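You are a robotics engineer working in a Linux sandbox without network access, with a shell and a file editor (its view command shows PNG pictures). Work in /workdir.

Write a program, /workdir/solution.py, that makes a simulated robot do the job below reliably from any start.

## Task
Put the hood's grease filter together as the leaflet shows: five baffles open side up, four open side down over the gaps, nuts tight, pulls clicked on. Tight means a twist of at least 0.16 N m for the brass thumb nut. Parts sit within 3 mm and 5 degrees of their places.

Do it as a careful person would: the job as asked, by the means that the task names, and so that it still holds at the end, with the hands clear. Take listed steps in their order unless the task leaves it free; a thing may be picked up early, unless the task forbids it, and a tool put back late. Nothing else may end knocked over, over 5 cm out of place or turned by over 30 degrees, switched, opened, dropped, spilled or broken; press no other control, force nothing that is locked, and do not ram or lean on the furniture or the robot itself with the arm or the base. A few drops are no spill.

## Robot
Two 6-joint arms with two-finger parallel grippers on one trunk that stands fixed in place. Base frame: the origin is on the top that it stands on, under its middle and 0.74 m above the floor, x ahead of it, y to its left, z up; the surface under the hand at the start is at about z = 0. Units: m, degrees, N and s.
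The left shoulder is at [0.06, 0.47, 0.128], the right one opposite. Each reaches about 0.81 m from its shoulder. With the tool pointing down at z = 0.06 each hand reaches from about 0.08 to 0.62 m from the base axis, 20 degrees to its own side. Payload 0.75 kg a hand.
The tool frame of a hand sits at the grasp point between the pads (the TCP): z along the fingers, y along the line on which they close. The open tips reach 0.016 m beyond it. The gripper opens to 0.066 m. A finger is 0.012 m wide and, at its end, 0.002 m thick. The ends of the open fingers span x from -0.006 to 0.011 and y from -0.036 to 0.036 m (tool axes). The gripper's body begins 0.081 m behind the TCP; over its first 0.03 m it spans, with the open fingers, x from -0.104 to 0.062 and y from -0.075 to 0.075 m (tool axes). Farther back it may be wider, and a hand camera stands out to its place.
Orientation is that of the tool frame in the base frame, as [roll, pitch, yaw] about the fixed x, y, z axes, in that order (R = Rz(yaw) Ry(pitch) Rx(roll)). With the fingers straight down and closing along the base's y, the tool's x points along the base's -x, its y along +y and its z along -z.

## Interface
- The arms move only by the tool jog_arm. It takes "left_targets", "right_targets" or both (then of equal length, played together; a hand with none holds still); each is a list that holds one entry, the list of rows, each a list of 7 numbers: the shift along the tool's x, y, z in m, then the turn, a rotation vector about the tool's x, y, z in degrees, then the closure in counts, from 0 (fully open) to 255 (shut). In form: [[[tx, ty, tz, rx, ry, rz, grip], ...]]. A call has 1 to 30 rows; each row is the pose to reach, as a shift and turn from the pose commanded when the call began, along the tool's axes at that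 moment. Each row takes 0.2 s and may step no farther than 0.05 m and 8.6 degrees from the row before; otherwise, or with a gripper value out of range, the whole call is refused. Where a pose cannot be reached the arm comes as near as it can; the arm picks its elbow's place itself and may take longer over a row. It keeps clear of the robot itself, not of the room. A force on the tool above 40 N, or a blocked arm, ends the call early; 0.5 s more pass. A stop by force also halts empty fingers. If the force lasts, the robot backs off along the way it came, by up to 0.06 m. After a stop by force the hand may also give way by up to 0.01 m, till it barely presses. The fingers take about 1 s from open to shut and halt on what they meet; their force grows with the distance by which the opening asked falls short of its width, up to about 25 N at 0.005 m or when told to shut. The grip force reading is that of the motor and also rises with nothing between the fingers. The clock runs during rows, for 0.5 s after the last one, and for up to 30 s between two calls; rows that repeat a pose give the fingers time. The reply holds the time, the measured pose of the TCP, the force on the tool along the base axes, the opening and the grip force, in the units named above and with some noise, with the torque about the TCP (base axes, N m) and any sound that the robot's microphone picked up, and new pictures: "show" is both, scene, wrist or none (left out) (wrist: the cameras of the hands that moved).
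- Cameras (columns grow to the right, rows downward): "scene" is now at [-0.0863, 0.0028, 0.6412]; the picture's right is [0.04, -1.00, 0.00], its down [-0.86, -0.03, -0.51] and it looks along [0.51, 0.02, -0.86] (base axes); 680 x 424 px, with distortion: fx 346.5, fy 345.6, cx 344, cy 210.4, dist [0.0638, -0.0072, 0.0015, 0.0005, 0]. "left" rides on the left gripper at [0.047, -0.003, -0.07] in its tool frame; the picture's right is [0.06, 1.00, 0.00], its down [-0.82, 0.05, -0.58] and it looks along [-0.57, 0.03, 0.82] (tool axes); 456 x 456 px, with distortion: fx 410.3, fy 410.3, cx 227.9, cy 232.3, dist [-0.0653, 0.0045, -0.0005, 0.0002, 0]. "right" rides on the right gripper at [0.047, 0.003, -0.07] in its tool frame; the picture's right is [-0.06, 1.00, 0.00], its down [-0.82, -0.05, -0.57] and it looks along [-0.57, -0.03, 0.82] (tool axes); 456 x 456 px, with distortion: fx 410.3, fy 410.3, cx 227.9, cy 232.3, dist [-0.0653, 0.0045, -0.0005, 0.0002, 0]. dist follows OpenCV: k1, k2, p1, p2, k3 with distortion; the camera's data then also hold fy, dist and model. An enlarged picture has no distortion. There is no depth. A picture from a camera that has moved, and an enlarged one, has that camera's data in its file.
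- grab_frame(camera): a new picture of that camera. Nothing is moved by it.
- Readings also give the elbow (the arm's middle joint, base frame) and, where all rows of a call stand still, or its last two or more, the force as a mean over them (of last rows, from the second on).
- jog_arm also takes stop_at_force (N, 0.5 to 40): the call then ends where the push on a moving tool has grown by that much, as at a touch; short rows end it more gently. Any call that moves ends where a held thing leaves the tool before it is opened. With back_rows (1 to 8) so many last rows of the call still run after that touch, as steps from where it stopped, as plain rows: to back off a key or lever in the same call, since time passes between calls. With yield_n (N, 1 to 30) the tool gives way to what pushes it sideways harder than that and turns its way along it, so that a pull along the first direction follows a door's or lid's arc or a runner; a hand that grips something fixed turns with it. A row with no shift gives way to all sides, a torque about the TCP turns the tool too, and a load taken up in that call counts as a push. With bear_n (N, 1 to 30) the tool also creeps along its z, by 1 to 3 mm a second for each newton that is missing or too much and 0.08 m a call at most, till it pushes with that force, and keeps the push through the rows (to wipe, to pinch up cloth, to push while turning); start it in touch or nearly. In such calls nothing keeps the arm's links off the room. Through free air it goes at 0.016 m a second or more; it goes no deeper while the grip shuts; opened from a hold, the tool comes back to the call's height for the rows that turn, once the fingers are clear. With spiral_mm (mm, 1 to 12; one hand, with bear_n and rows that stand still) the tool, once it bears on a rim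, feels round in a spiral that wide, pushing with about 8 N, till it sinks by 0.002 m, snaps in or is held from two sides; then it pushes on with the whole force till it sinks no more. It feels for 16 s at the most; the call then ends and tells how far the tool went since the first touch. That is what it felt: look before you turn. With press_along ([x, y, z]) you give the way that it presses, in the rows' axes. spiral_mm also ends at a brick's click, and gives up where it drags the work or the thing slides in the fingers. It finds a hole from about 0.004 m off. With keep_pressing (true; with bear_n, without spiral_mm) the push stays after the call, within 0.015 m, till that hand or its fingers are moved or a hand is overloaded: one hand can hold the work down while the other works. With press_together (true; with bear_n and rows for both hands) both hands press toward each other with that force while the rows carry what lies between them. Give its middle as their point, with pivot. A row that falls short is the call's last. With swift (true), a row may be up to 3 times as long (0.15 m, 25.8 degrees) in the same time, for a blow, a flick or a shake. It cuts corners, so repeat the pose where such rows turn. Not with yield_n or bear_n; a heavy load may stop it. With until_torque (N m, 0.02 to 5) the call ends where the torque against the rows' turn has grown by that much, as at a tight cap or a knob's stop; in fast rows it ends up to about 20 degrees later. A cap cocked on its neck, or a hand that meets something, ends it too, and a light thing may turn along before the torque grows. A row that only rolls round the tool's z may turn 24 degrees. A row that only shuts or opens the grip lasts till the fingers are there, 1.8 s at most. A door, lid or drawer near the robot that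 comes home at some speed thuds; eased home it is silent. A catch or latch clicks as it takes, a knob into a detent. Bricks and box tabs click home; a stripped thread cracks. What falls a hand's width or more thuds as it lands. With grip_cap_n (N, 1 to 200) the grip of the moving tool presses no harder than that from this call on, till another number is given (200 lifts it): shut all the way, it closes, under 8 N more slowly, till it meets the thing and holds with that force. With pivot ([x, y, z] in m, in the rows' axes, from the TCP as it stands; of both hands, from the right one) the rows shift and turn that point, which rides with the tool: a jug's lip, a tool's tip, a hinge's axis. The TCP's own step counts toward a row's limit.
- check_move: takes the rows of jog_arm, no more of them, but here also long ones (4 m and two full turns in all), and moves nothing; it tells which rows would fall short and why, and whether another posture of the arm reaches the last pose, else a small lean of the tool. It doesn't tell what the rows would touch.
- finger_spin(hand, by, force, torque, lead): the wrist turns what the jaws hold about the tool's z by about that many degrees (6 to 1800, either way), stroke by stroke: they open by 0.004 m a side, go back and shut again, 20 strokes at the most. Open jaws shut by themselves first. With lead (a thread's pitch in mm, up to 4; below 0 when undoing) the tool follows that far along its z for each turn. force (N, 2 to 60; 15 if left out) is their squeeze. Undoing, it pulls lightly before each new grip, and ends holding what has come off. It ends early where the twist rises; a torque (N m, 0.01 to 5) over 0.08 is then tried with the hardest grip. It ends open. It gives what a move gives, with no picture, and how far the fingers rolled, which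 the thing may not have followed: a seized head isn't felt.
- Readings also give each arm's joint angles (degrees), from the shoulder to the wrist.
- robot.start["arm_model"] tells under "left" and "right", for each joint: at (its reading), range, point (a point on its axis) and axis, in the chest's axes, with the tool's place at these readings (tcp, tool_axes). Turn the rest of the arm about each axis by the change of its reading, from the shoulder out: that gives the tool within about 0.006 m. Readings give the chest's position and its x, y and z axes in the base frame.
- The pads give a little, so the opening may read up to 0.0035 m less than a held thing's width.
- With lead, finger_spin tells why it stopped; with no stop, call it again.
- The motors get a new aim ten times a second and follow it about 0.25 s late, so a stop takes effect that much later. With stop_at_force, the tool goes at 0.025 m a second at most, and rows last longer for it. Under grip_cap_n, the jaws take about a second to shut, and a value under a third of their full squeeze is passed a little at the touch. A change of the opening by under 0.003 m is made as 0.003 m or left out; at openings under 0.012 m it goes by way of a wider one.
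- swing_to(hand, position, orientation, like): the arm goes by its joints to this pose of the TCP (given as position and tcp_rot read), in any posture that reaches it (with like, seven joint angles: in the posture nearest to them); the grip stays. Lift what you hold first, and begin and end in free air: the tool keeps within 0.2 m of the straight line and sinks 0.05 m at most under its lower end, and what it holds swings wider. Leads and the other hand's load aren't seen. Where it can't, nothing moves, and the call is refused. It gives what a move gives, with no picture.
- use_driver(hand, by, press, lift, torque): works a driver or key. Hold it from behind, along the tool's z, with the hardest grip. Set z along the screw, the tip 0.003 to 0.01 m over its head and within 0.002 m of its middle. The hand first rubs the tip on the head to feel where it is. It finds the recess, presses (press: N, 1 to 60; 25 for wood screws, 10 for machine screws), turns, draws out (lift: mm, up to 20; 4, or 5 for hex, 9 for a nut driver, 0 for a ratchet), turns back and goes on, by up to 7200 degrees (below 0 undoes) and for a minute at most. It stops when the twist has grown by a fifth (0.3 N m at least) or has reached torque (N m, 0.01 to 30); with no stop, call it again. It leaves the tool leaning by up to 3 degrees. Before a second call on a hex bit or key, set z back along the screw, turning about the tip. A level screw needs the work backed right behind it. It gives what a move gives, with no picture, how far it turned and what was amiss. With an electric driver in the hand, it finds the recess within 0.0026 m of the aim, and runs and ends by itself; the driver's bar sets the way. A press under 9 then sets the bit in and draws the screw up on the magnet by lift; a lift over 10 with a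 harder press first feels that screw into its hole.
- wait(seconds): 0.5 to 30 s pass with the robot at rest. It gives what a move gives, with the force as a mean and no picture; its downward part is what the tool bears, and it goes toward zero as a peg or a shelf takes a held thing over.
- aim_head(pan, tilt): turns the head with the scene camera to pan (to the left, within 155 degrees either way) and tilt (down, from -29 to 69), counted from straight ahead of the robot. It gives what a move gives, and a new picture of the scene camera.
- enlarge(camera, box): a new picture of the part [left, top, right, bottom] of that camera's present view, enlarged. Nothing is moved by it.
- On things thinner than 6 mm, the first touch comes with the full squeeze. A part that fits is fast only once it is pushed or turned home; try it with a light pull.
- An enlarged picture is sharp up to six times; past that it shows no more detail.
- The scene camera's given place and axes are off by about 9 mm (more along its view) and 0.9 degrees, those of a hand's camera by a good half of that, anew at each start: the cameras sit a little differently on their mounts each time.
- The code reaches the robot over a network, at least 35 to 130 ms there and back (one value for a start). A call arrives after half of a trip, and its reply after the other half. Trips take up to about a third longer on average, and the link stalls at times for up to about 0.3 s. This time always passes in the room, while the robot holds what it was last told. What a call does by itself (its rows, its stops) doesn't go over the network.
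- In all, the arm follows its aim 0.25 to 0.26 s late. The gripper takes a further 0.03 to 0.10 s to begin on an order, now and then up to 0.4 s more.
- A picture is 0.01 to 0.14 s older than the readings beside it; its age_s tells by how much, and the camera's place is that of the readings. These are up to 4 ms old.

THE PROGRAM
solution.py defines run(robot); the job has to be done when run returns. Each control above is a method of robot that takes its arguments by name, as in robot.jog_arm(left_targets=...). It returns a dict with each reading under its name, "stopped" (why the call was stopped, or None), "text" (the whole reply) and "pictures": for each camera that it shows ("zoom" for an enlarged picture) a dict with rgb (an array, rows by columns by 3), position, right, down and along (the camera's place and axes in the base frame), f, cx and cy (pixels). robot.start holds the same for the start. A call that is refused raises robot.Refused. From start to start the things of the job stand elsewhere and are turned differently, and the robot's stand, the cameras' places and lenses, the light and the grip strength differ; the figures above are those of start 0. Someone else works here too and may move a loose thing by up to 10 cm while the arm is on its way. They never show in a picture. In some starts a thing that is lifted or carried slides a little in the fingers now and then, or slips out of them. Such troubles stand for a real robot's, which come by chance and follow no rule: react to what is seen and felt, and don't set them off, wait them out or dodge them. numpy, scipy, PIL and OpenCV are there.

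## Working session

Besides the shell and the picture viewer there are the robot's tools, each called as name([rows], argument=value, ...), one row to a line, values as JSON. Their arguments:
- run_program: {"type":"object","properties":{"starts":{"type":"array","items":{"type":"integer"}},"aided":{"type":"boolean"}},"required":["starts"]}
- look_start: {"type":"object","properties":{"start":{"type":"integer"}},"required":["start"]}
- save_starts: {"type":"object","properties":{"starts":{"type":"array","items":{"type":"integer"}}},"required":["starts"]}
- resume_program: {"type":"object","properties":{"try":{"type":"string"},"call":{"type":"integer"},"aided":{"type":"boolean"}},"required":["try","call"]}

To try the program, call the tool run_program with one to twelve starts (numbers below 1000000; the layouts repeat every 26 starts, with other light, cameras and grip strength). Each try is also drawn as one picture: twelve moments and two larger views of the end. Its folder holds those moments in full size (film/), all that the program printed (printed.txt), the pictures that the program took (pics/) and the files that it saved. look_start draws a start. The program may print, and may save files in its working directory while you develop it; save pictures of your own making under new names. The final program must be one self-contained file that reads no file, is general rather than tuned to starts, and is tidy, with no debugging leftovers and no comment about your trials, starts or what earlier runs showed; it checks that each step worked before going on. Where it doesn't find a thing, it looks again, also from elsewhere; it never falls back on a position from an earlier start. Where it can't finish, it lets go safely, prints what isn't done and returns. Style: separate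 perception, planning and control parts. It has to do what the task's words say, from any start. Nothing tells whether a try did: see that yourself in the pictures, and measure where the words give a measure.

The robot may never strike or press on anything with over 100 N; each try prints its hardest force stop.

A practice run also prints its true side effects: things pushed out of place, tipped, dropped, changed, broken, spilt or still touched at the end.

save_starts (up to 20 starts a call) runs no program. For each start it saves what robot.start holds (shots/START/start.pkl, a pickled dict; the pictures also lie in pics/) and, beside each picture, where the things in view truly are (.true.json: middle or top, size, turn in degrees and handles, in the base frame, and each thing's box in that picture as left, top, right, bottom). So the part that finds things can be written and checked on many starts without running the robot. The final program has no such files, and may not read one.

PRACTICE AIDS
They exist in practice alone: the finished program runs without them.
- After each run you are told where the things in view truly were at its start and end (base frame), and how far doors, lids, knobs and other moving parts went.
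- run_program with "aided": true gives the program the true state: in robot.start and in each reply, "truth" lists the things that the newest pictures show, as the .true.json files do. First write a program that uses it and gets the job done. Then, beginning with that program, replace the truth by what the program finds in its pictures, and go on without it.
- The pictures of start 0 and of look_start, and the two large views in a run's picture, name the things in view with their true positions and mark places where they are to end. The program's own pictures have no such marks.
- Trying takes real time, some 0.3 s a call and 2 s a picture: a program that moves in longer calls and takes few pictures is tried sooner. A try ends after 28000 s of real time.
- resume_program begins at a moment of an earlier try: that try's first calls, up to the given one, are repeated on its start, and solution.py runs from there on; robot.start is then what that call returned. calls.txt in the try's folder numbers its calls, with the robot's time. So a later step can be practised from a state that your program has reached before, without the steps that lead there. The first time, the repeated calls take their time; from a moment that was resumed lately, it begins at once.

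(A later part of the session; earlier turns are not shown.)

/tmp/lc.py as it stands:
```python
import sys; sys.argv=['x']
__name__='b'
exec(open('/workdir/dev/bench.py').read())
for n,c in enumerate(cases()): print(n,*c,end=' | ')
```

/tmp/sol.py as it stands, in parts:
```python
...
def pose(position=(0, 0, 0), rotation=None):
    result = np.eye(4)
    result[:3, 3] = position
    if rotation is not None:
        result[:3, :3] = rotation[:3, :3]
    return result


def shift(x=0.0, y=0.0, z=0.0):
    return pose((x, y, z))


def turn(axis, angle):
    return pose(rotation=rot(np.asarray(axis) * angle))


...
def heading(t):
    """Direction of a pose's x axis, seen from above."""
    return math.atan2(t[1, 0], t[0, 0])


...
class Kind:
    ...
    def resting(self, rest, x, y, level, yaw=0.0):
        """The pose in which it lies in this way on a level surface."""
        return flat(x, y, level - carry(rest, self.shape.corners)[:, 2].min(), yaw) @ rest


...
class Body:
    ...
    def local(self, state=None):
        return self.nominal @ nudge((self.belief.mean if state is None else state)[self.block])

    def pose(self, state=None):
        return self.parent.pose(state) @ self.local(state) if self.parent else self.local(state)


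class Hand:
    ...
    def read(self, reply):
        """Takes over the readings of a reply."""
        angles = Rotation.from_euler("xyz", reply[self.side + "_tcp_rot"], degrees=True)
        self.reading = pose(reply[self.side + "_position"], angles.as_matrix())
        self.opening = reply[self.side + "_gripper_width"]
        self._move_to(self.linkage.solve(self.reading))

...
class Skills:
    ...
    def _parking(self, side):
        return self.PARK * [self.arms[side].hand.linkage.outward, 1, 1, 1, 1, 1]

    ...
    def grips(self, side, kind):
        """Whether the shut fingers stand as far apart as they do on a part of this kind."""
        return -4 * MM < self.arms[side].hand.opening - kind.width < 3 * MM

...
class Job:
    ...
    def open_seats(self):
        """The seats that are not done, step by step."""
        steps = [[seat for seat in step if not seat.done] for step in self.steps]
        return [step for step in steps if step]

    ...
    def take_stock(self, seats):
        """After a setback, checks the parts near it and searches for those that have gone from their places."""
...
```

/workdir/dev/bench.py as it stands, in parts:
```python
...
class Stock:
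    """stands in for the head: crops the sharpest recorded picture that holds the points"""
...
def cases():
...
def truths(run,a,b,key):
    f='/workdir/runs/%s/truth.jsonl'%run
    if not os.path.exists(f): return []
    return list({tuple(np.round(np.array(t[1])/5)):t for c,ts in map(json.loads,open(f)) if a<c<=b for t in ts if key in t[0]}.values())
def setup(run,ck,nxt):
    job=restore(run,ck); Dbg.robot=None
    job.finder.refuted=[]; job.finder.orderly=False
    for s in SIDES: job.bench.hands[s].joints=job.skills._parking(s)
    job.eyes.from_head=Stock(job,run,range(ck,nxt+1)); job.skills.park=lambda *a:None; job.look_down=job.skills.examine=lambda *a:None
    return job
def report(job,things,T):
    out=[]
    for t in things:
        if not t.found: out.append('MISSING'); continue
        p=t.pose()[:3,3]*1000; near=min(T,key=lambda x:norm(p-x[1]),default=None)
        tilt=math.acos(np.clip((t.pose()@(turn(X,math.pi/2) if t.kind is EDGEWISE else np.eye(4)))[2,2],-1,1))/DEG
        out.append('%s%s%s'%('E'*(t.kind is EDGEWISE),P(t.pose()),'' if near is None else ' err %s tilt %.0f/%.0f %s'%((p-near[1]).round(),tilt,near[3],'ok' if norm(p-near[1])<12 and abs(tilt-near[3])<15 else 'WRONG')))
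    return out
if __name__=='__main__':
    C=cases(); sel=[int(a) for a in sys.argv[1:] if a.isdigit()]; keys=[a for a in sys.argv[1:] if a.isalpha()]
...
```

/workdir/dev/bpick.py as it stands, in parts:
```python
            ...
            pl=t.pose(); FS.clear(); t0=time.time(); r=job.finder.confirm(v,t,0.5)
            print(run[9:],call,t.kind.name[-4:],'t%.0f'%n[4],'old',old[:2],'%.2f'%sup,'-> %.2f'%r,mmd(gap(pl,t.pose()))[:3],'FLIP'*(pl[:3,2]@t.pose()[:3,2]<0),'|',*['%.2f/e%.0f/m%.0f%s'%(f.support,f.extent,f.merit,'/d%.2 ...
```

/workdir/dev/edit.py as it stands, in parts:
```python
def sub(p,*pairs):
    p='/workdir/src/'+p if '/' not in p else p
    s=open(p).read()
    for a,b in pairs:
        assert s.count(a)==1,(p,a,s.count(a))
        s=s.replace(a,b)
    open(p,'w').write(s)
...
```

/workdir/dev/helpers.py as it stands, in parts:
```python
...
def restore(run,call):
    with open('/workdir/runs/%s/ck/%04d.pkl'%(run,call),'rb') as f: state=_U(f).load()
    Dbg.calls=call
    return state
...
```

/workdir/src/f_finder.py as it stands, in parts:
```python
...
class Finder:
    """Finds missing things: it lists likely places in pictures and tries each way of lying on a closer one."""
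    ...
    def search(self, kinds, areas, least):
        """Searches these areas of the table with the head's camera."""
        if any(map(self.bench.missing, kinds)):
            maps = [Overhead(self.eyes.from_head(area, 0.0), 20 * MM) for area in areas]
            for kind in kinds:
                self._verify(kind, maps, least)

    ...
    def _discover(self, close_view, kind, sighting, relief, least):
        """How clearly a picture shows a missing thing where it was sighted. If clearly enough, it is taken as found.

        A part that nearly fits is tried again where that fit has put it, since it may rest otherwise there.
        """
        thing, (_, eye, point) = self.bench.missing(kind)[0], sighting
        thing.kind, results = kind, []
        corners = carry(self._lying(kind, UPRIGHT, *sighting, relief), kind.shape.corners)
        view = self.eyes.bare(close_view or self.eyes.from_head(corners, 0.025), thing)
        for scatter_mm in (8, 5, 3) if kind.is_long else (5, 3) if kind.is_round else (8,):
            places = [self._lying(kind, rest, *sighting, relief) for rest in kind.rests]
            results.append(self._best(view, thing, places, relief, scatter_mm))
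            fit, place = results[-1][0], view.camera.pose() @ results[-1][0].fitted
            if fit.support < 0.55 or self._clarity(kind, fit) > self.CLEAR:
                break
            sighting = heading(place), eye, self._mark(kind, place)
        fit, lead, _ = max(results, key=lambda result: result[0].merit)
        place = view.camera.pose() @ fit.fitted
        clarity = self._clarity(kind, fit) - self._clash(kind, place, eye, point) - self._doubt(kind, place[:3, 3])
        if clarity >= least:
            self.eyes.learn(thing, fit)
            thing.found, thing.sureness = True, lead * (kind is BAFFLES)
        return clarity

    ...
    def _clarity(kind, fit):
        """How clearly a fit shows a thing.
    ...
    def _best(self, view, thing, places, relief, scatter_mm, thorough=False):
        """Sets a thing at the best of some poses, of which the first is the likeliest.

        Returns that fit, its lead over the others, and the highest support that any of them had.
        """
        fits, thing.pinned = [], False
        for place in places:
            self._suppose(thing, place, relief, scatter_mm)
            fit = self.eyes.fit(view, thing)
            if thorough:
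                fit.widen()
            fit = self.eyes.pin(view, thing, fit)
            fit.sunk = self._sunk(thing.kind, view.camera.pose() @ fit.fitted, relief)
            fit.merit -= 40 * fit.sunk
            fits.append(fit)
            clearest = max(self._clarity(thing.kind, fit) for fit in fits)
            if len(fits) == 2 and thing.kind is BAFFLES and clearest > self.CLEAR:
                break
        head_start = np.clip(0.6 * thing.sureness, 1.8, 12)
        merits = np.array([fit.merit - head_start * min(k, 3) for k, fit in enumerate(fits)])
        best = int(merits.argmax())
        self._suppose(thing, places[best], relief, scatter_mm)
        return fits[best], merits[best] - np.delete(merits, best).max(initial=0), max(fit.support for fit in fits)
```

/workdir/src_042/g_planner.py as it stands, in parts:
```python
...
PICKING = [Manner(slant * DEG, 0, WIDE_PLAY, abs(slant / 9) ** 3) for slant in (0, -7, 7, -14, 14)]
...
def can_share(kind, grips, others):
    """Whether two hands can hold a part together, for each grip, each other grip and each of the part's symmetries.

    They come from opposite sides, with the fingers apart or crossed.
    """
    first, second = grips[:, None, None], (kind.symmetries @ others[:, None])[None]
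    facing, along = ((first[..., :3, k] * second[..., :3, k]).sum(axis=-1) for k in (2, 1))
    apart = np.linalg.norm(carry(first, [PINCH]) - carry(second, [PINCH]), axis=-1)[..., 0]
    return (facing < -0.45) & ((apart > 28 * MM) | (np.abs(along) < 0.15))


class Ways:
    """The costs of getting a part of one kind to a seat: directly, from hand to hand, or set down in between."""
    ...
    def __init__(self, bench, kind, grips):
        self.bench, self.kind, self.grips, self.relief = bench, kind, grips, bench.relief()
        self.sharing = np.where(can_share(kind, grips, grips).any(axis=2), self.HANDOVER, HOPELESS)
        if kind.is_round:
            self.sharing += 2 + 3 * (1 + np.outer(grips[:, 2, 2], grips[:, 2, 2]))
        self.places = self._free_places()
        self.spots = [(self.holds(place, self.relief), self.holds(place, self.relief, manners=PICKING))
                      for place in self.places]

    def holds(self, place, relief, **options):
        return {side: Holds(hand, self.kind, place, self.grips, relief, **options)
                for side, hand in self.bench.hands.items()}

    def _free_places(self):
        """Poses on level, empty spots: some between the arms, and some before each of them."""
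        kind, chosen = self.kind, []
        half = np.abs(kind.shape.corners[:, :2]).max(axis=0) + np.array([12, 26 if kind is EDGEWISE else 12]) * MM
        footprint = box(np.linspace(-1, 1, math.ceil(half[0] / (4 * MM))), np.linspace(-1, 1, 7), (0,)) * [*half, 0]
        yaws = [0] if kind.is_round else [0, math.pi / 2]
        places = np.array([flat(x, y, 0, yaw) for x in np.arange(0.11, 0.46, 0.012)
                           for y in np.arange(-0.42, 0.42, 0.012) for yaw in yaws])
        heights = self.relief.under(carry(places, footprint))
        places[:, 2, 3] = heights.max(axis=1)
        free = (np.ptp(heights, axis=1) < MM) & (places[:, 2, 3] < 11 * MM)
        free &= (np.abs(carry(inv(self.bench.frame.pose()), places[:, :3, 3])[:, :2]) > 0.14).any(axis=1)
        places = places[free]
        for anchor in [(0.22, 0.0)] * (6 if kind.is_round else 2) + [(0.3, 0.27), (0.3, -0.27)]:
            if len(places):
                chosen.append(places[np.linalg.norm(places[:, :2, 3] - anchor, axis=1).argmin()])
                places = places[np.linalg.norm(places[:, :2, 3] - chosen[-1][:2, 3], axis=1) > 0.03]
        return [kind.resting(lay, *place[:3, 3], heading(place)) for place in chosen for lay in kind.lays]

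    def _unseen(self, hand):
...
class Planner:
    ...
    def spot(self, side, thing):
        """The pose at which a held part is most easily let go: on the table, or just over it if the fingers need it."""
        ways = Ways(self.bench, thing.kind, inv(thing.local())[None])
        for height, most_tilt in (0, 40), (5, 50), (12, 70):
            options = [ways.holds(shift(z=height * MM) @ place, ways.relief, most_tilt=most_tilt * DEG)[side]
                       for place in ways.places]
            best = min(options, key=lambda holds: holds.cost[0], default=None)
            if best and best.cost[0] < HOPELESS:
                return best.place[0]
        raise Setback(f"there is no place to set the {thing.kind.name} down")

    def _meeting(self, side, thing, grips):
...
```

```bash
cd /workdir/dev; export OMP_NUM_THREADS=1 OPENBLAS_NUM_THREADS=1; sed -i "s/'FLIP'\*(/'FLIP'*int(/" bpick.py; for h in 0 1; do python3 bpick.py 039,040,042 'baffle|bar|nut' 0.75 $h > /tmp/b$h.txt 2>&1 & done; wait; cat /tmp/b0.txt /tmp/b1.txt | cut -c1-200
```

```text
190 199 ffle t180 old ok 0.69 -> 0.80 [ 0.4 -0.6  0. ]  | 0.68/e43/m13 0.42/e81/m1 0.80/e41/m17 0.45/e81/m3 1.6s
190 331  bar t1 old NO 0.53 -> 0.91 [-1.8 -0.4  1. ]  | 0.52/e34/m2 0.91/e24/m12 0.8s
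190 395  nut t1 old ok 0.75 -> 0.75 [-0.2  0.4  0.1]  | 0.75/e86/m32 0.64/e88/m23 0.1s
190 576  nut t1 old ok 0.70 -> 0.71 [-0.2  1.1 -0.1]  | 0.71/e74/m24 0.49/e64/m7 0.71/e75/m25 0.53/e65/m9 0.5s
190 595  nut t0 old ok 0.73 -> 0.82 [ 0.3  0.  -0.1]  | 0.72/e81/m27 0.46/e79/m6 0.82/e78/m34 0.46/e79/m6 0.5s
190 682  nut t0 old ok 0.74 -> 0.75 [-0.  -1.  -0.1]  | 0.72/e91/m31 0.43/e87/m4 0.75/e92/m34 0.48/e89/m8 0.5s
202 215 ffle t0 old NO 0.58 -> 0.59 [-0.7  3.   0. ]  | 0.57/e82/m15 0.59/e50/m9 0.59/e83/m18 0.59/e50/m9 2.0s
202 223 ffle t0 old NO 0.59 -> 0.58 [-0.3  3.8 -0. ]  | 0.57/e81/m15 0.55/e51/m7 0.58/e82/m17 0.57/e49/m8 1.7s
202 243 ffle t0 old ok 0.65 -> 0.64 [-0.4  2.9  0. ]  | 0.63/e78/m19 0.57/e49/m8 0.64/e78/m20 0.57/e49/m8 1.6s
202 292 ffle t0 old ok 0.66 -> 0.67 [-2.4 -0.8  0.1]  | 0.66/e87/m24 0.66/e51/m14 0.67/e86/m24 0.74/e63/m19 2.1s
202 684  nut t0 old ok 0.60 -> 0.62 [-1.9  0.6 -0.1]  | 0.61/e75/m17 0.51/e72/m8 0.62/e76/m18 0.50/e74/m8 0.8s
202 788  nut t0 old ok 0.60 -> 0.63 [-0.1 -0.3 -0.1]  | 0.63/e93/m23 0.30/e91/m-8 0.63/e92/m23 0.35/e94/m-4 0.6s
209 143 ffle t0 old NO 0.59 -> 0.62 [8. 2. 0.]  | 0.58/e83/m16 0.57/e39/m5 0.62/e84/m19 0.74/e39/m14 2.0s
209 552  nut t1 old ok 0.67 -> 0.69 [-0.8  0.2  0. ]  | 0.67/e85/m25 0.50/e87/m10 0.69/e86/m27 0.51/e87/m11 0.6s
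209 633  nut t0 old ok 0.75 -> 0.76 [-0.7  1.5 -0. ]  | 0.76/e87/m33 0.31/e88/m-7 0.1s
217 114 ffle t0 old ok 0.72 -> 0.71 [-0.9 -0.2  0. ]  | 0.71/e76/m25 0.74/e56/m19 0.71/e76/m25 0.74/e57/m20 1.8s
217 140 ffle t0 old NO 0.63 -> 0.63 [-1.6 -0.1  0. ]  | 0.63/e85/m21 0.82/e39/m15 0.63/e85/m21 0.82/e39/m15 1.9s
217 149 ffle t0 old ok 0.68 -> 0.68 [-2.7 -1.3  0. ]  | 0.68/e84/m25 0.55/e39/m5 0.68/e84/m25 0.80/e39/m13 1.9s
217 464  nut t1 old ok 0.69 -> 0.72 [-0.5 -0.1 -0.1]  | 0.72/e87/m29 0.51/e89/m10 0.72/e88/m30 0.53/e88/m12 0.5s
220 459  nut t0 old ok 0.69 -> 0.69 [-0.1  0.2  0.1]  | 0.68/e86/m26 0.60/e89/m20 0.69/e86/m26 0.61/e90/m20 0.5s
225 551  nut t0 old ok 0.70 -> 0.73 [-0.2 -0.5 -0.1]  | 0.70/e87/m27 0.49/e84/m8 0.73/e87/m30 0.52/e85/m11 0.5s
225 652  nut t0 old ok 0.74 -> 0.73 [ 0.   0.1 -0.1]  | 0.73/e82/m28 0.29/e81/m-8 0.73/e84/m29 0.30/e79/m-7 0.5s
225 738  nut t0 old ok 0.58 -> 0.62 [ 0.1 -0.6 -0.2]  | 0.61/e85/m19 0.36/e86/m-2 0.62/e86/m20 0.40/e87/m1 0.7s
229 630  nut t1 old ok 0.70 -> 0.71 [-0.9  0.  -0. ]  | 0.69/e85/m26 0.35/e83/m-3 0.71/e87/m28 0.35/e83/m-3 0.5s
229 752  nut t0 old ok 0.72 -> 0.77 [ 1.  -0.8  0. ]  | 0.74/e82/m29 0.53/e83/m12 0.77/e82/m32 0.56/e82/m13 0.5s
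231 411 ffle t53 old NO 0.33 -> 0.00 [0. 0. 0.] FLIP | 0.22/e99/m-26 0.32/e46/m-9 0.23/e97/m-23 0.31/e44/m-9 2.3s
231 519 ffle t180 old NO 0.45 -> 0.00 [0. 0. 0.]  | 0.36/e57/m-3 0.29/e72/m-8 0.36/e54/m-1 0.35/e64/m-6 1.5s
231 571 ffle t3 old NO 0.60 -> 0.00 [0. 0. 0.]  | 0.48/e53/m-5 0.31/e44/m-8 0.48/e53/m-5 0.43/e54/m-9 1.3s
261 148 ffle t1 old ok 0.71 -> 0.74 [ 1.4  1.6 -0.3]  | 0.73/e73/m25 0.66/e53/m12 0.74/e73/m25 0.69/e54/m14 1.6s
261 465  nut t1 old ok 0.73 -> 0.74 [-0.9 -0.1 -0. ]  | 0.73/e86/m30 0.55/e87/m14 0.74/e84/m31 0.55/e86/m14 0.5s
261 551  nut t0 old ok 0.70 -> 0.72 [ 0.2 -0.2 -0.1]  | 0.72/e88/m29 0.59/e86/m18 0.72/e87/m30 0.63/e87/m21 0.5s
263 448  nut t1 old ok 0.72 -> 0.75 [ 0.8  0.1 -0. ]  | 0.72/e91/m31 0.53/e89/m13 0.75/e86/m32 0.55/e90/m15 0.6s
263 709  nut t0 old ok 0.72 -> 0.73 [ 0.3 -0.  -0.2]  | 0.69/e86/m26 0.29/e79/m-8 0.73/e87/m30 0.37/e84/m-1 0.5s
265 96 ffle t0 old ok 0.75 -> 0.76 [-2.2 -1.3  0.2]  | 0.76/e89/m31 0.91/e39/m20 0.5s
265 600  nut t0 old ok 0.63 -> 0.64 [-0.2 -0.4  0. ]  | 0.63/e86/m21 0.58/e86/m17 0.64/e85/m22 0.58/e86/m17 0.7s
267 103 ffle t0 old ok 0.74 -> 0.77 [-1.8 -2.1  0.1]  | 0.74/e89/m31 0.95/e40/m22 0.77/e89/m33 0.96/e41/m23 1.7s
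267 109 ffle t0 old ok 0.75 -> 0.75 [0.2 0.9 0.1]  | 0.75/e84/m30 0.97/e36/m20 0.5s
267 542  nut t1 old ok 0.66 -> 0.67 [ 0.  -0.1  0. ]  | 0.66/e87/m24 0.67/e87/m25 0.67/e87/m26 0.67/e88/m25 0.5s
267 722  nut t1 old ok 0.70 -> 0.71 [-0.9 -0.2 -0.2]  | 0.69/e79/m24 0.52/e79/m10 0.71/e82/m26 0.54/e79/m12 0.5s
269 105 ffle t0 old NO 0.53 -> 0.53 [-1.7  0.   0. ]  | 0.52/e77/m11 0.56/e58/m9 0.53/e77/m11 0.59/e58/m11 2.0s
269 115 ffle t0 old ok 0.67 -> 0.77 [ 3.5  1.8 -0. ]  | 0.66/e88/m24 0.87/e39/m17 0.77/e86/m33 0.87/e39/m17 1.7s
269 142 ffle t0 old ok 0.73 -> 0.74 [-0.3  0.3  0.1]  | 0.72/e91/m31 0.90/e40/m21 0.74/e90/m32 0.90/e40/m18 1.3s
269 459  nut t1 old ok 0.75 -> 0.76 [-0.4 -0.1  0. ]  | 0.74/e86/m31 0.60/e87/m19 0.76/e86/m32 0.60/e87/m19 0.5s
269 541  nut t1 old ok 0.73 -> 0.74 [-0.1 -0.5  0. ]  | 0.71/e87/m28 0.54/e88/m13 0.74/e87/m31 0.58/e88/m17 0.5s
271 90 ffle t0 old ok 0.67 -> 0.68 [-3.9  0.6  0.1]  | 0.67/e87/m24 0.75/e50/m16 0.68/e86/m24 0.88/e40/m18 1.7s
271 120 ffle t0 old ok 0.72 -> 0.73 [0.1 0.2 0.1]  | 0.73/e87/m30 0.89/e39/m18 0.73/e87/m30 0.89/e39/m19 1.6s
271 610  nut t1 old ok 0.70 -> 0.71 [-0.1 -2.7 -0.2]  | 0.71/e79/m25 0.40/e78/m1 0.71/e79/m25 0.41/e78/m1 0.5s
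271 694  nut t0 old ok 0.63 -> 0.64 [ 0.4 -3.7 -0.2]  | 0.63/e77/m18 0.46/e71/m5 0.64/e77/m19 0.46/e71/m5 0.5s
271 712  nut t0 old ok 0.69 -> 0.67 [-0.1  0.3 -0.3]  | 0.66/e83/m22 0.59/e80/m15 0.67/e84/m23 0.60/e81/m16 0.5s
184 483  nut t1 old ok 0.70 -> 0.71 [-1.9  0.3  0.1]  | 0.70/e88/m28 0.53/e88/m13 0.71/e88/m29 0.54/e88/m13 0.8s
184 655  nut t1 old ok 0.61 -> 0.62 [-0.7  0.1 -0.1]  | 0.60/e73/m16 0.47/e64/m6 0.62/e73/m17 0.48/e64/m6 0.7s
184 747  nut t0 old ok 0.62 -> 0.65 [-0.6  0.8 -0.1]  | 0.63/e80/m20 0.47/e77/m6 0.65/e81/m22 0.47/e77/m6 0.7s
184 766  nut t0 old ok 0.74 -> 0.75 [ 0.7 -0.3 -0. ]  | 0.75/e85/m31 0.59/e86/m17 0.75/e86/m32 0.62/e85/m20 0.5s
193 642  nut t0 old ok 0.66 -> 0.68 [-0.6  0.5 -0.1]  | 0.68/e72/m21 0.53/e63/m9 0.68/e73/m22 0.55/e63/m10 0.5s
193 748  nut t0 old ok 0.63 -> 0.64 [ 1.9  1.6 -0.1]  | 0.63/e86/m21 0.49/e85/m9 0.64/e86/m22 0.50/e83/m9 0.5s
196 612  nut t0 old ok 0.71 -> 0.75 [ 0.5 -1.  -0.1]  | 0.68/e86/m26 0.66/e84/m23 0.75/e83/m31 0.66/e84/m23 0.5s
207 728  nut t0 old ok 0.71 -> 0.72 [ 0.2 -1.1 -0.2]  | 0.72/e89/m30 0.38/e87/m-0 0.72/e89/m30 0.39/e89/m0 0.5s
212 290 ffle t180 old ok 0.74 -> 0.94 [0.6 0.1 0. ]  | 0.72/e32/m11 0.23/e75/m-12 0.94/e30/m17 0.51/e75/m7 1.5s
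212 763  nut t0 old ok 0.62 -> 0.66 [ 0.3  0.1 -0.2]  | 0.61/e86/m19 0.33/e88/m-5 0.66/e86/m24 0.34/e86/m-4 0.5s
218 94 ffle t0 old ok 0.75 -> 0.75 [-4.8  1.7  0.1]  | 0.75/e84/m29 0.85/e38/m16 0.75/e84/m30 0.88/e39/m17 1.6s
218 429  nut t1 old ok 0.68 -> 0.70 [-0.7 -1.2 -0. ]  | 0.69/e87/m26 0.54/e88/m14 0.70/e86/m27 0.55/e88/m14 0.5s
218 696  nut t0 old ok 0.67 -> 0.68 [-0.8 -1.3  0.1]  | 0.66/e78/m22 0.59/e80/m16 0.68/e79/m24 0.59/e80/m16 0.5s
218 715  nut t0 old ok 0.71 -> 0.74 [ 0.5 -0.9 -0.1]  | 0.74/e82/m29 0.51/e83/m9 0.74/e82/m30 0.51/e82/m10 0.5s
221 660  nut t0 old ok 0.73 -> 0.72 [-0.5  0.6 -0.2]  | 0.71/e90/m29 0.31/e89/m-6 0.72/e91/m30 0.34/e89/m-4 0.6s
227 580  nut t1 old ok 0.69 -> 0.70 [-0.9  0.4  0. ]  | 0.70/e86/m27 0.56/e86/m15 0.70/e86/m27 0.56/e86/m15 0.5s
227 751  nut t1 old ok 0.59 -> 0.61 [ 0.7 -0.7 -0.2]  | 0.61/e83/m18 0.42/e81/m2 0.61/e83/m18 0.46/e80/m5 0.5s
227 770  nut t0 old ok 0.75 -> 0.74 [ 0.3 -0.2  0. ]  | 0.72/e84/m28 0.53/e82/m12 0.74/e85/m31 0.53/e82/m12 0.5s
230 134 ffle t0 old NO 0.67 -> 0.68 [-0.7 -0.3  0. ]  | 0.66/e87/m23 0.88/e39/m18 0.68/e87/m26 0.89/e40/m19 1.5s
230 661 ffle t49 old NO 0.31 -> 0.00 [0. 0. 0.]  | 0.31/e28/m-15 0.36/e47/m-15 0.31/e45/m-13 0.33/e23/m-15 1.6s
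232 92 ffle t0 old ok 0.74 -> 0.75 [-0.6  0.3  0.1]  | 0.75/e85/m30 0.94/e37/m20 0.75/e86/m30 0.94/e39/m21 1.7s
232 126 ffle t0 old ok 0.75 -> 0.75 [-0.   0.2  0.1]  | 0.75/e86/m32 0.95/e38/m21 0.5s
232 429  nut t1 old ok 0.69 -> 0.70 [-2.1 -1.4 -0.1]  | 0.70/e87/m27 0.61/e88/m20 0.70/e87/m27 0.62/e88/m20 0.6s
232 516  nut t1 old ok 0.70 -> 0.72 [-1.  -1.9 -0. ]  | 0.71/e87/m29 0.61/e86/m19 0.72/e86/m29 0.61/e87/m20 0.6s
232 601  nut t0 old ok 0.71 -> 0.72 [-0.  -1.  -0.1]  | 0.72/e81/m28 0.61/e80/m18 0.72/e81/m28 0.63/e78/m19 0.6s
232 620  nut t0 old ok 0.71 -> 0.75 [-0.1 -0.4 -0.1]  | 0.71/e79/m26 0.48/e78/m7 0.75/e80/m29 0.58/e81/m15 0.7s
262 602  nut t1 old ok 0.71 -> 0.70 [ 0.1  0.4 -0.1]  | 0.68/e75/m23 0.64/e63/m16 0.70/e75/m24 0.64/e63/m16 0.5s
262 692  nut t1 old ok 0.61 -> 0.63 [ 0.5  1.1 -0.2]  | 0.61/e80/m18 0.43/e76/m3 0.63/e78/m19 0.44/e77/m4 0.5s
262 711  nut t0 old ok 0.59 -> 0.64 [ 0.4  0.8 -0. ]  | 0.64/e83/m21 0.54/e83/m12 0.64/e84/m21 0.57/e84/m15 0.8s
264 350  bar t1 old NO 0.48 -> 0.91 [-1.8  1.3  1.8]  | 0.48/e34/m0 0.91/e25/m13 0.9s
264 387  bar t1 old NO 0.47 -> 0.90 [-1.8  1.3  2.5]  | 0.47/e34/m-0 0.90/e24/m12 0.7s
264 407  bar t1 old NO 0.49 -> 0.91 [-1.6  1.1  1.9]  | 0.47/e34/m-0 0.91/e24/m13 0.7s
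264 426  bar t1 old NO 0.48 -> 0.91 [-1.9  1.   3.3]  | 0.47/e33/m-0 0.91/e25/m12 0.7s
266 87 ffle t0 old ok 0.73 -> 0.75 [-3.6 -1.8  0.1]  | 0.74/e88/m30 0.96/e40/m21 0.75/e88/m31 0.96/e40/m21 1.6s
266 119 ffle t0 old ok 0.71 -> 0.72 [ 0.8  0.4 -0. ]  | 0.71/e66/m22 0.90/e29/m14 0.72/e68/m24 0.90/e29/m14 1.6s
266 669  nut t0 old ok 0.70 -> 0.71 [-0.5  0.7 -0.2]  | 0.69/e79/m24 0.49/e77/m7 0.71/e81/m26 0.50/e78/m9 0.5s
268 95 ffle t0 old ok 0.74 -> 0.75 [-2.1 -0.2  0.1]  | 0.74/e86/m29 0.92/e39/m19 0.75/e87/m30 0.95/e38/m20 1.7s
270 661  nut t1 old ok 0.63 -> 0.65 [ 1.4  0.6 -0.1]  | 0.64/e86/m22 0.41/e87/m2 0.65/e86/m23 0.42/e87/m2 0.5s
270 770  nut t0 old ok 0.62 -> 0.63 [ 0.1  0.7 -0.1]  | 0.62/e82/m20 0.61/e82/m18 0.63/e85/m21 0.62/e83/m20 0.5s
```

```bash
cd /workdir; for f in runs/03[579]*/log.txt runs/04[02]*/log.txt; do grep -A2 "PICK thumb" $f | grep -B1 " w nut" | grep -v "^--" | paste - - | awk -v f=${f:5:12} '{print f, $0}' ; done | python3 -c "
import sys,re
R=[]
for l in sys.stdin:
    t=float(re.search(r'tilt ([\d.]+)',l).group(1)); m=re.findall(r'([\d.]+)/(-?\d+)',l.split(' of ')[1])
    if len(m)<2: continue
    d=int(m[0][1])-int(m[1][1]); R.append((d,l[:12],l.split()[1],t,m,'NO' in l))
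R.sort()
for r in R[:22]: print(r)
print(len(R)); print([ (r[0],r[1],r[3]) for r in R if r[3]>20])
"; cd dev; for h in 0 1; do python3 bpick.py 039,040,042 'pull' 1 $h > /tmp/b$h.txt 2>&1 & done; wait; cat /tmp/b0.txt /tmp/b1.txt | grep -v " t[0-3] old ok .* -> [01].[089]. " | cut -c1-200
```

```text
(-1, '042_start267', '[542', 0.7, [('0.66', '24'), ('0.67', '25')], False)
(0, '042_start270', '[770', 0.0, [('0.62', '20'), ('0.63', '20')], False)
(3, '037_start131', '[611', 0.2, [('0.76', '30'), ('0.71', '27')], False)
(4, '042_start262', '[711', 0.0, [('0.59', '17'), ('0.54', '13')], False)
(5, '035_start112', '[600', 0.7, [('0.70', '25'), ('0.65', '20')], False)
(5, '039_start196', '[612', 0.0, [('0.71', '28'), ('0.66', '23')], False)
(6, '040_start232', '[429', 0.9, [('0.69', '26'), ('0.62', '20')], False)
(6, '042_start265', '[600', 0.3, [('0.63', '21'), ('0.58', '15')], False)
(7, '039_start202', '[684', 0.5, [('0.60', '16'), ('0.51', '9')], False)
(7, '042_start262', '[602', 0.8, [('0.71', '24'), ('0.65', '17')], False)
(8, '035_start122', '[772', 0.9, [('0.63', '21'), ('0.56', '13')], False)
(8, '035_start122', '[862', 0.1, [('0.69', '25'), ('0.59', '17')], False)
(8, '040_start218', '[696', 0.1, [('0.67', '23'), ('0.57', '15')], False)
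(8, '040_start232', '[516', 0.8, [('0.70', '27'), ('0.61', '19')], False)
(9, '035_start114', '[498', 0.9, [('0.75', '32'), ('0.65', '23')], False)
(9, '035_start114', '[771', 0.3, [('0.69', '26'), ('0.59', '17')], False)
(9, '037_start131', '[526', 1.1, [('0.67', '24'), ('0.56', '15')], False)
(9, '040_start220', '[459', 0.2, [('0.69', '26'), ('0.58', '17')], False)
(9, '040_start232', '[601', 0.4, [('0.71', '26'), ('0.59', '17')], False)
(9, '042_start268', '[421', 0.7, [('0.77', '33'), ('0.66', '24')], False)
(10, '035_start112', '[431', 0.5, [('0.81', '36'), ('0.68', '26')], False)
(10, '035_start114', '[790', 0.0, [('0.68', '23'), ('0.55', '13')], False)
200
[(13, '035_start119', 179.5), (15, '035_start119', 84.9), (16, '035_start119', 89.3), (18, '037_start131', 57.2), (19, '037_start137', 179.6), (22, '039_start196', 56.4), (23, '042_start261', 57.6), (34, '040_start209', 57.2)]
202 932 pull t0 old ok 0.75 -> 0.75 [4.1 2.5 0.3] FLIP | 0.90/e46/m22/d0.81 0.75/e78/m27/d0.83 0.4s
202 938 pull t179 old ok 0.86 -> 0.86 [-2.3  1.  -0. ] FLIP | 0.45/e106/m7/d0.53 0.86/e67/m31/d0.68 0.3s
220 847 pull t179 old ok 0.83 -> 0.83 [ 1.1  0.1 -0.1]  | 0.83/e80/m36/d0.87 0.70/e47/m15/d0.79 0.3s
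225 884 pull t0 old ok 0.74 -> 0.74 [3.3 1.7 0.2] FLIP | 0.90/e48/m23/d0.80 0.74/e81/m28/d0.83 0.90/e48/m23/d0.80 0.74/e81/m28/d0.83 1.0s
225 890 pull t180 old ok 1.00 -> 1.00 [-1.4 -1.4 -0.2] FLIP | 0.52/e75/m10/d0.77 1.00/e44/m26/d0.84 0.3s
229 839 pull t2 old ok 0.77 -> 0.77 [-0.7  0.8 -0.2]  | 0.77/e49/m19/d0.49 0.31/e82/m-6/d0.21 0.2s
229 871 pull t179 old ok 0.63 -> 0.66 [ 0.5 -1.7 -0.3]  | 0.66/e59/m16/d0.89 0.48/e34/m3/d0.90 0.66/e59/m16/d0.89 0.48/e34/m3/d0.90 1.7s
184 913 pull t0 old ok 0.75 -> 0.76 [0.1 0.6 0.3] FLIP | 0.94/e47/m25/d0.81 0.76/e80/m29/d0.82 0.3s
184 919 pull t179 old ok 1.00 -> 1.00 [-1.  -0.8 -0.2] FLIP | 0.42/e66/m2/d0.79 1.00/e35/m21/d0.91 0.4s
184 925 pull t1 old ok 0.79 -> 0.79 [-0.3  0.1  0.3] FLIP | 1.00/e36/m20/d0.87 0.79/e58/m23/d0.90 0.4s
184 931 pull t179 old ok 1.00 -> 1.00 [ 0.1  0.2 -0.2] FLIP | 0.46/e66/m5/d0.83 1.00/e36/m22/d0.90 0.4s
184 937 pull t1 old ok 0.90 -> 0.75 [1.6 0.8 0.3] FLIP | 0.90/e46/m22/d0.80 0.75/e81/m29/d0.82 0.4s
207 853 pull t2 old ok 0.77 -> 0.76 [-2.6  2.1  0.4] FLIP | 0.99/e44/m24/d0.80 0.76/e79/m28/d0.84 0.3s
207 857 pull t178 old ok 0.85 -> 0.87 [ 1.1 -1.4 -0.3] FLIP | 0.49/e94/m10/d0.75 0.87/e59/m27/d0.78 0.3s
218 840 pull t97 old NO 0.49 -> 0.70 [-3.6 -1.6 -7. ]  | 0.54/e111/m17/d0.74 0.45/e108/m-0/d0.02 0.70/e115/m32/d0.70 0.52/e98/m8/d0.02 1.3s
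218 848 pull t96 old ok 0.63 -> 0.70 [-4.6  0.4 -6. ]  | 0.70/e109/m31/d0.70 0.55/e101/m10/d-0.01 0.70/e112/m31/d0.70 0.57/e99/m12/d-0.01 1.1s
227 857 pull t2 old ok 0.78 -> 0.78 [-0.2  0.4 -0.3]  | 0.78/e49/m19/d0.77 0.53/e80/m11/d0.82 0.4s
268 841 pull t0 old ok 0.69 -> 0.71 [ 1.8 -0.5  0.2] FLIP | 0.87/e45/m21/d0.77 0.71/e79/m24/d0.81 0.87/e45/m21/d0.77 0.71/e80/m26/d0.81 0.5s
268 847 pull t179 old ok 0.93 -> 0.93 [-1.1  0.5 -0.1] FLIP | 0.61/e96/m22/d0.53 0.93/e65/m35/d0.64 0.2s
268 853 pull t2 old ok 0.73 -> 0.74 [ 1.1 -0.1  0.3] FLIP | 0.92/e47/m24/d0.79 0.74/e79/m27/d0.81 0.92/e47/m24/d0.79 0.74/e79/m27/d0.81 0.5s
268 859 pull t178 old ok 0.91 -> 0.91 [-0.8  0.  -0.1] FLIP | 0.54/e95/m14/d0.55 0.91/e63/m33/d0.66 0.2s
268 865 pull t3 old ok 0.74 -> 0.76 [1.1 0.1 0.3] FLIP | 0.91/e46/m23/d0.80 0.72/e79/m26/d0.82 0.91/e46/m23/d0.79 0.76/e79/m29/d0.82 0.5s
268 871 pull t177 old ok 0.77 -> 0.77 [-1.6 -1.3  0.4]  | 0.77/e77/m28/d0.81 0.99/e42/m25/d0.80 0.2s
268 928 pull t10 old ok 0.99 -> 0.99 [-2.  -1.2 -3.3]  | 0.99/e45/m26/d0.85 0.64/e79/m19/d0.86 0.2s
270 887 pull t96 old ok 0.62 -> 0.64 [-1.3 -0.6 -0.9]  | 0.64/e113/m29/d0.77 0.45/e110/m-4/d0.04 0.64/e113/m29/d0.77 0.51/e114/m8/d0.10 0.6s
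272 786 pull t179 old ok 0.82 -> 0.82 [ 0.1 -0.3 -0.1]  | 0.82/e81/m36/d0.90 0.60/e49/m10/d0.81 0.2s
```

```bash
cd /workdir/dev; export OMP_NUM_THREADS=1 OPENBLAS_NUM_THREADS=1; python3 /tmp/lc.py > /tmp/cases.txt; grep -n "pull" /tmp/cases.txt | head -0; cat > /tmp/pulls.py <<'EOF'
exec(open('/workdir/dev/bench.py').read().split("if __name__")[0])
C=cases()
sel=[c for c in C if c[3]=='pull' or (c[3]=='survey' and int(c[0].split('start')[1])%26 in (10,12,21,0,3,9) and not c[0].startswith('041'))]
for run,ck,nxt,key in sel[int(sys.argv[1])::2]:
    t0=time.time()
    if key=='pull':
        job=setup(run,ck,nxt); lost=list(job.finder.lost); job.take_stock(job.open_seats()[0]); print(run,ck,*report(job,lost,truths(run,ck,nxt,key)),flush=True); continue
    job=restore(run,nxt); Dbg.robot=None; P2=[t for t in job.bench.things if t.kind is PULLS]; old=[P(t.pose()) for t in P2 if t.found]
    for s in SIDES: job.bench.hands[s].joints=job.skills._parking(s)
    job.eyes.from_head=Stock(job,run,range(ck,nxt+1)); job.finder.refuted=[]
    for t in P2: t.found=False
    job.finder.search([PULLS],Finder.TILES,0.7)
    print(run,int(run.split('start')[1])%26,*sorted(re.sub(r'yaw \S+ ','',o) for o in old),'->',*sorted(re.sub(r'yaw \S+ ','',P(t.pose())) for t in P2 if t.found),'%.0fs'%(time.time()-t0),flush=True)
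EOF
for h in 0 1; do python3 /tmp/pulls.py $h > /tmp/o$h.txt 2>&1 & done; wait
cat > /tmp/x.py <<'EOF'
from edit import *
sub('f_finder.py',
('''            fit.merit -= 40 * fit.sunk
''','''            fit.merit -= 40 * fit.sunk
            if thing.kind is PULLS:
                fit.merit = 50 * self._clarity(PULLS, fit) - 0.7 * fit.unknowns @ fit.unknowns
'''),
('''        Returns that fit, its lead over the others, and the highest support that any of them had.
''','''        Returns that fit, its lead over the others, and the highest support that any of them had.
        The number of edges says nothing about a pull, whose sheen passes for inner ones.
'''),
('''            thing.found, thing.sureness = True, lead * (kind is BAFFLES)
''','''            thing.found, thing.sureness = True, lead if kind is BAFFLES else 9.0 * (kind is NUTS and place[2, 2] > 0)
'''))
sub('g_planner.py',
('''    They come from opposite sides, with the fingers apart or crossed.
''','''    They come from opposite sides with the fingers apart, or at more than a right angle with the fingers crossed.
'''),
('''    return (facing < -0.45) & ((apart > 28 * MM) | (np.abs(along) < 0.15))
''','''    return ((facing < -0.45) & (apart > 28 * MM)) | ((facing < -0.1) & (np.abs(along) < 0.15))
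'''),
('''            self.sharing += 2 + 3 * (1 + np.outer(grips[:, 2, 2], grips[:, 2, 2]))
        self.places = self._free_places()
        self.spots = [(self.holds(place, self.relief), self.holds(place, self.relief, manners=PICKING))
                      for place in self.places]
''','''            facing = np.outer(grips[:, 2, 2], grips[:, 2, 2])
            self.sharing += 5 + 3 * facing + 12 * (facing > -0.45)
        self.sites = self._free_sites()
        self.spots = [(self.holds(place, self.relief), self.holds(place, self.relief, manners=PICKING))
                      for place in self.places(kind.lays)]

    def places(self, lays):
        """The poses in which the part lies in these ways on each of the free sites."""
        return [self.kind.resting(lay, *site[:3, 3], heading(site)) for site in self.sites for lay in lays]
'''),
('''    def _free_places(self):
        """Poses on level, empty spots: some between the arms, and some before each of them."""''','''    def _free_sites(self):
        """Level, empty spots for the part: some between the arms, and some before each of them."""'''),
('''        return [kind.resting(lay, *place[:3, 3], heading(place)) for place in chosen for lay in kind.lays]
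''','''        return chosen
'''),
('''        """The pose at which a held part is most easily let go: on the table, or just over it if the fingers need it."""
        ways = Ways(self.bench, thing.kind, inv(thing.local())[None])
        for height, most_tilt in (0, 40), (5, 50), (12, 70):
            options = [ways.holds(shift(z=height * MM) @ place, ways.relief, most_tilt=most_tilt * DEG)[side]
                       for place in ways.places]
''','''        """The pose at which a held part is most easily let go: on the table, or just over it if the fingers need it.

        If it can't be turned to lie properly, it is let go as it hangs under the upright hand.
        """
        ways = Ways(self.bench, thing.kind, inv(thing.local())[None])
        proper, hanging = thing.kind.lays, [pose(np.zeros(3), turn(Y, math.pi) @ thing.local())]
        for lays, height, most_tilt in (proper, 0, 40), (proper, 5, 50), (hanging, 3, 40), (hanging, 12, 40):
            options = [ways.holds(shift(z=height * MM) @ place, ways.relief, most_tilt=most_tilt * DEG)[side]
                       for place in ways.places(lays)]
'''))
EOF
PYTHONPATH=. python3 /tmp/x.py
for h in 0 1; do python3 /tmp/pulls.py $h > /tmp/n$h.txt 2>&1 & done; wait; cat /tmp/n0.txt /tmp/n1.txt | cut -c1-170; echo OLD; cat /tmp/o0.txt /tmp/o1.txt > /tmp/o.txt;  cat /tmp/n0.txt /tmp/n1.txt > /tmp/n.txt; diff <(sed 's/ [0-9]*s$//' /tmp/o.txt) <(sed 's/ [0-9]*s$//' /tmp/n.txt) | grep "^<" | cut -c1-170
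```

```text
037_start131 911 MISSING
037_start134 1015 (347 -195 17.3 yaw 0.3 tilt 159.4) err [ 4. -1. -3.] tilt 159/159 ok
037_start134 1519 (418 -186 13.0 yaw 55.4 tilt 96.3) err [1. 1. 1.] tilt 96/90 ok
037_start137 1325 (200 -94 14.0 yaw 0.0 tilt 179.4) err [-1. -2.  0.] tilt 179/180 ok
035_start114 10 (395 -345 23.0 tilt 1.8) -> (395 -345 23.0 tilt 1.8) 28s
037_start139 9 (398 -541 23.1 tilt 1.6) (586 -648 14.1 tilt 1.0) -> (398 -541 23.1 tilt 1.5) (585 -648 14.1 tilt 1.2) 4s
037_start151 21 (389 -339 23.0 tilt 1.4) (500 734 12.0 tilt 89.6) -> (209 -437 13.9 tilt 179.1) (389 -339 23.0 tilt 1.7) 4s
040_start218 10 (190 -351 12.6 tilt 96.6) (392 -350 23.0 tilt 1.4) -> (181 -347 14.0 tilt 0.4) (393 -350 23.0 tilt 1.8) 5s
040_start229 21 (211 -439 14.0 tilt 179.0) (392 -341 23.0 tilt 1.8) -> (211 -439 14.0 tilt 179.0) (392 -340 23.0 tilt 1.8) 5s
042_start269 9 (394 -551 23.0 tilt 1.5) (581 -660 14.1 tilt 1.1) -> (394 -552 23.1 tilt 1.5) (580 -660 14.1 tilt 1.3) 4s
042_start272 12 (263 -472 13.9 tilt 179.4) (395 -354 23.0 tilt 1.5) -> (266 -476 10.0 tilt 91.5) (395 -354 23.0 tilt 1.8) 4s
037_start131 970 (297 -55 19.7 yaw -0.3 tilt 10.7) err [ 2. -3. -1.] tilt 11/9 ok
Traceback (most recent call last):
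  File "/tmp/pulls.py", line 7, in <module>
    job=setup(run,ck,nxt); lost=list(job.finder.lost); job.take_stock(job.open_seats()[0]); print(run,ck,*report(job,lost,truths(run,ck,nxt,key)),flush=True); continue
                                                       ~~~~~~~~~~~~~~^^^^^^^^^^^^^^^^^^^^^
  File "/workdir/src/j_job.py", line 159, in take_stock
    self.skills.check_frame()
    ~~~~~~~~~~~~~~~~~~~~~~~^^
  File "/workdir/src/i_skills.py", line 73, in check_frame
    raise Setback("the frame isn't where it was")
sol.Setback: the frame isn't where it was
OLD
< 037_start134 1015 MISSING
< 035_start114 10 (395 -345 23.0 tilt 1.8) -> (193 -346 11.9 tilt 96.9) (395 -345 23.0 tilt 1.8)
< 040_start218 10 (190 -351 12.6 tilt 96.6) (392 -350 23.0 tilt 1.4) -> (190 -351 12.4 tilt 97.2) (393 -350 23.0 tilt 1.7)
< 042_start272 12 (263 -472 13.9 tilt 179.4) (395 -354 23.0 tilt 1.5) -> (264 -474 10.8 tilt 102.7) (395 -353 23.0 tilt 1.9)
```

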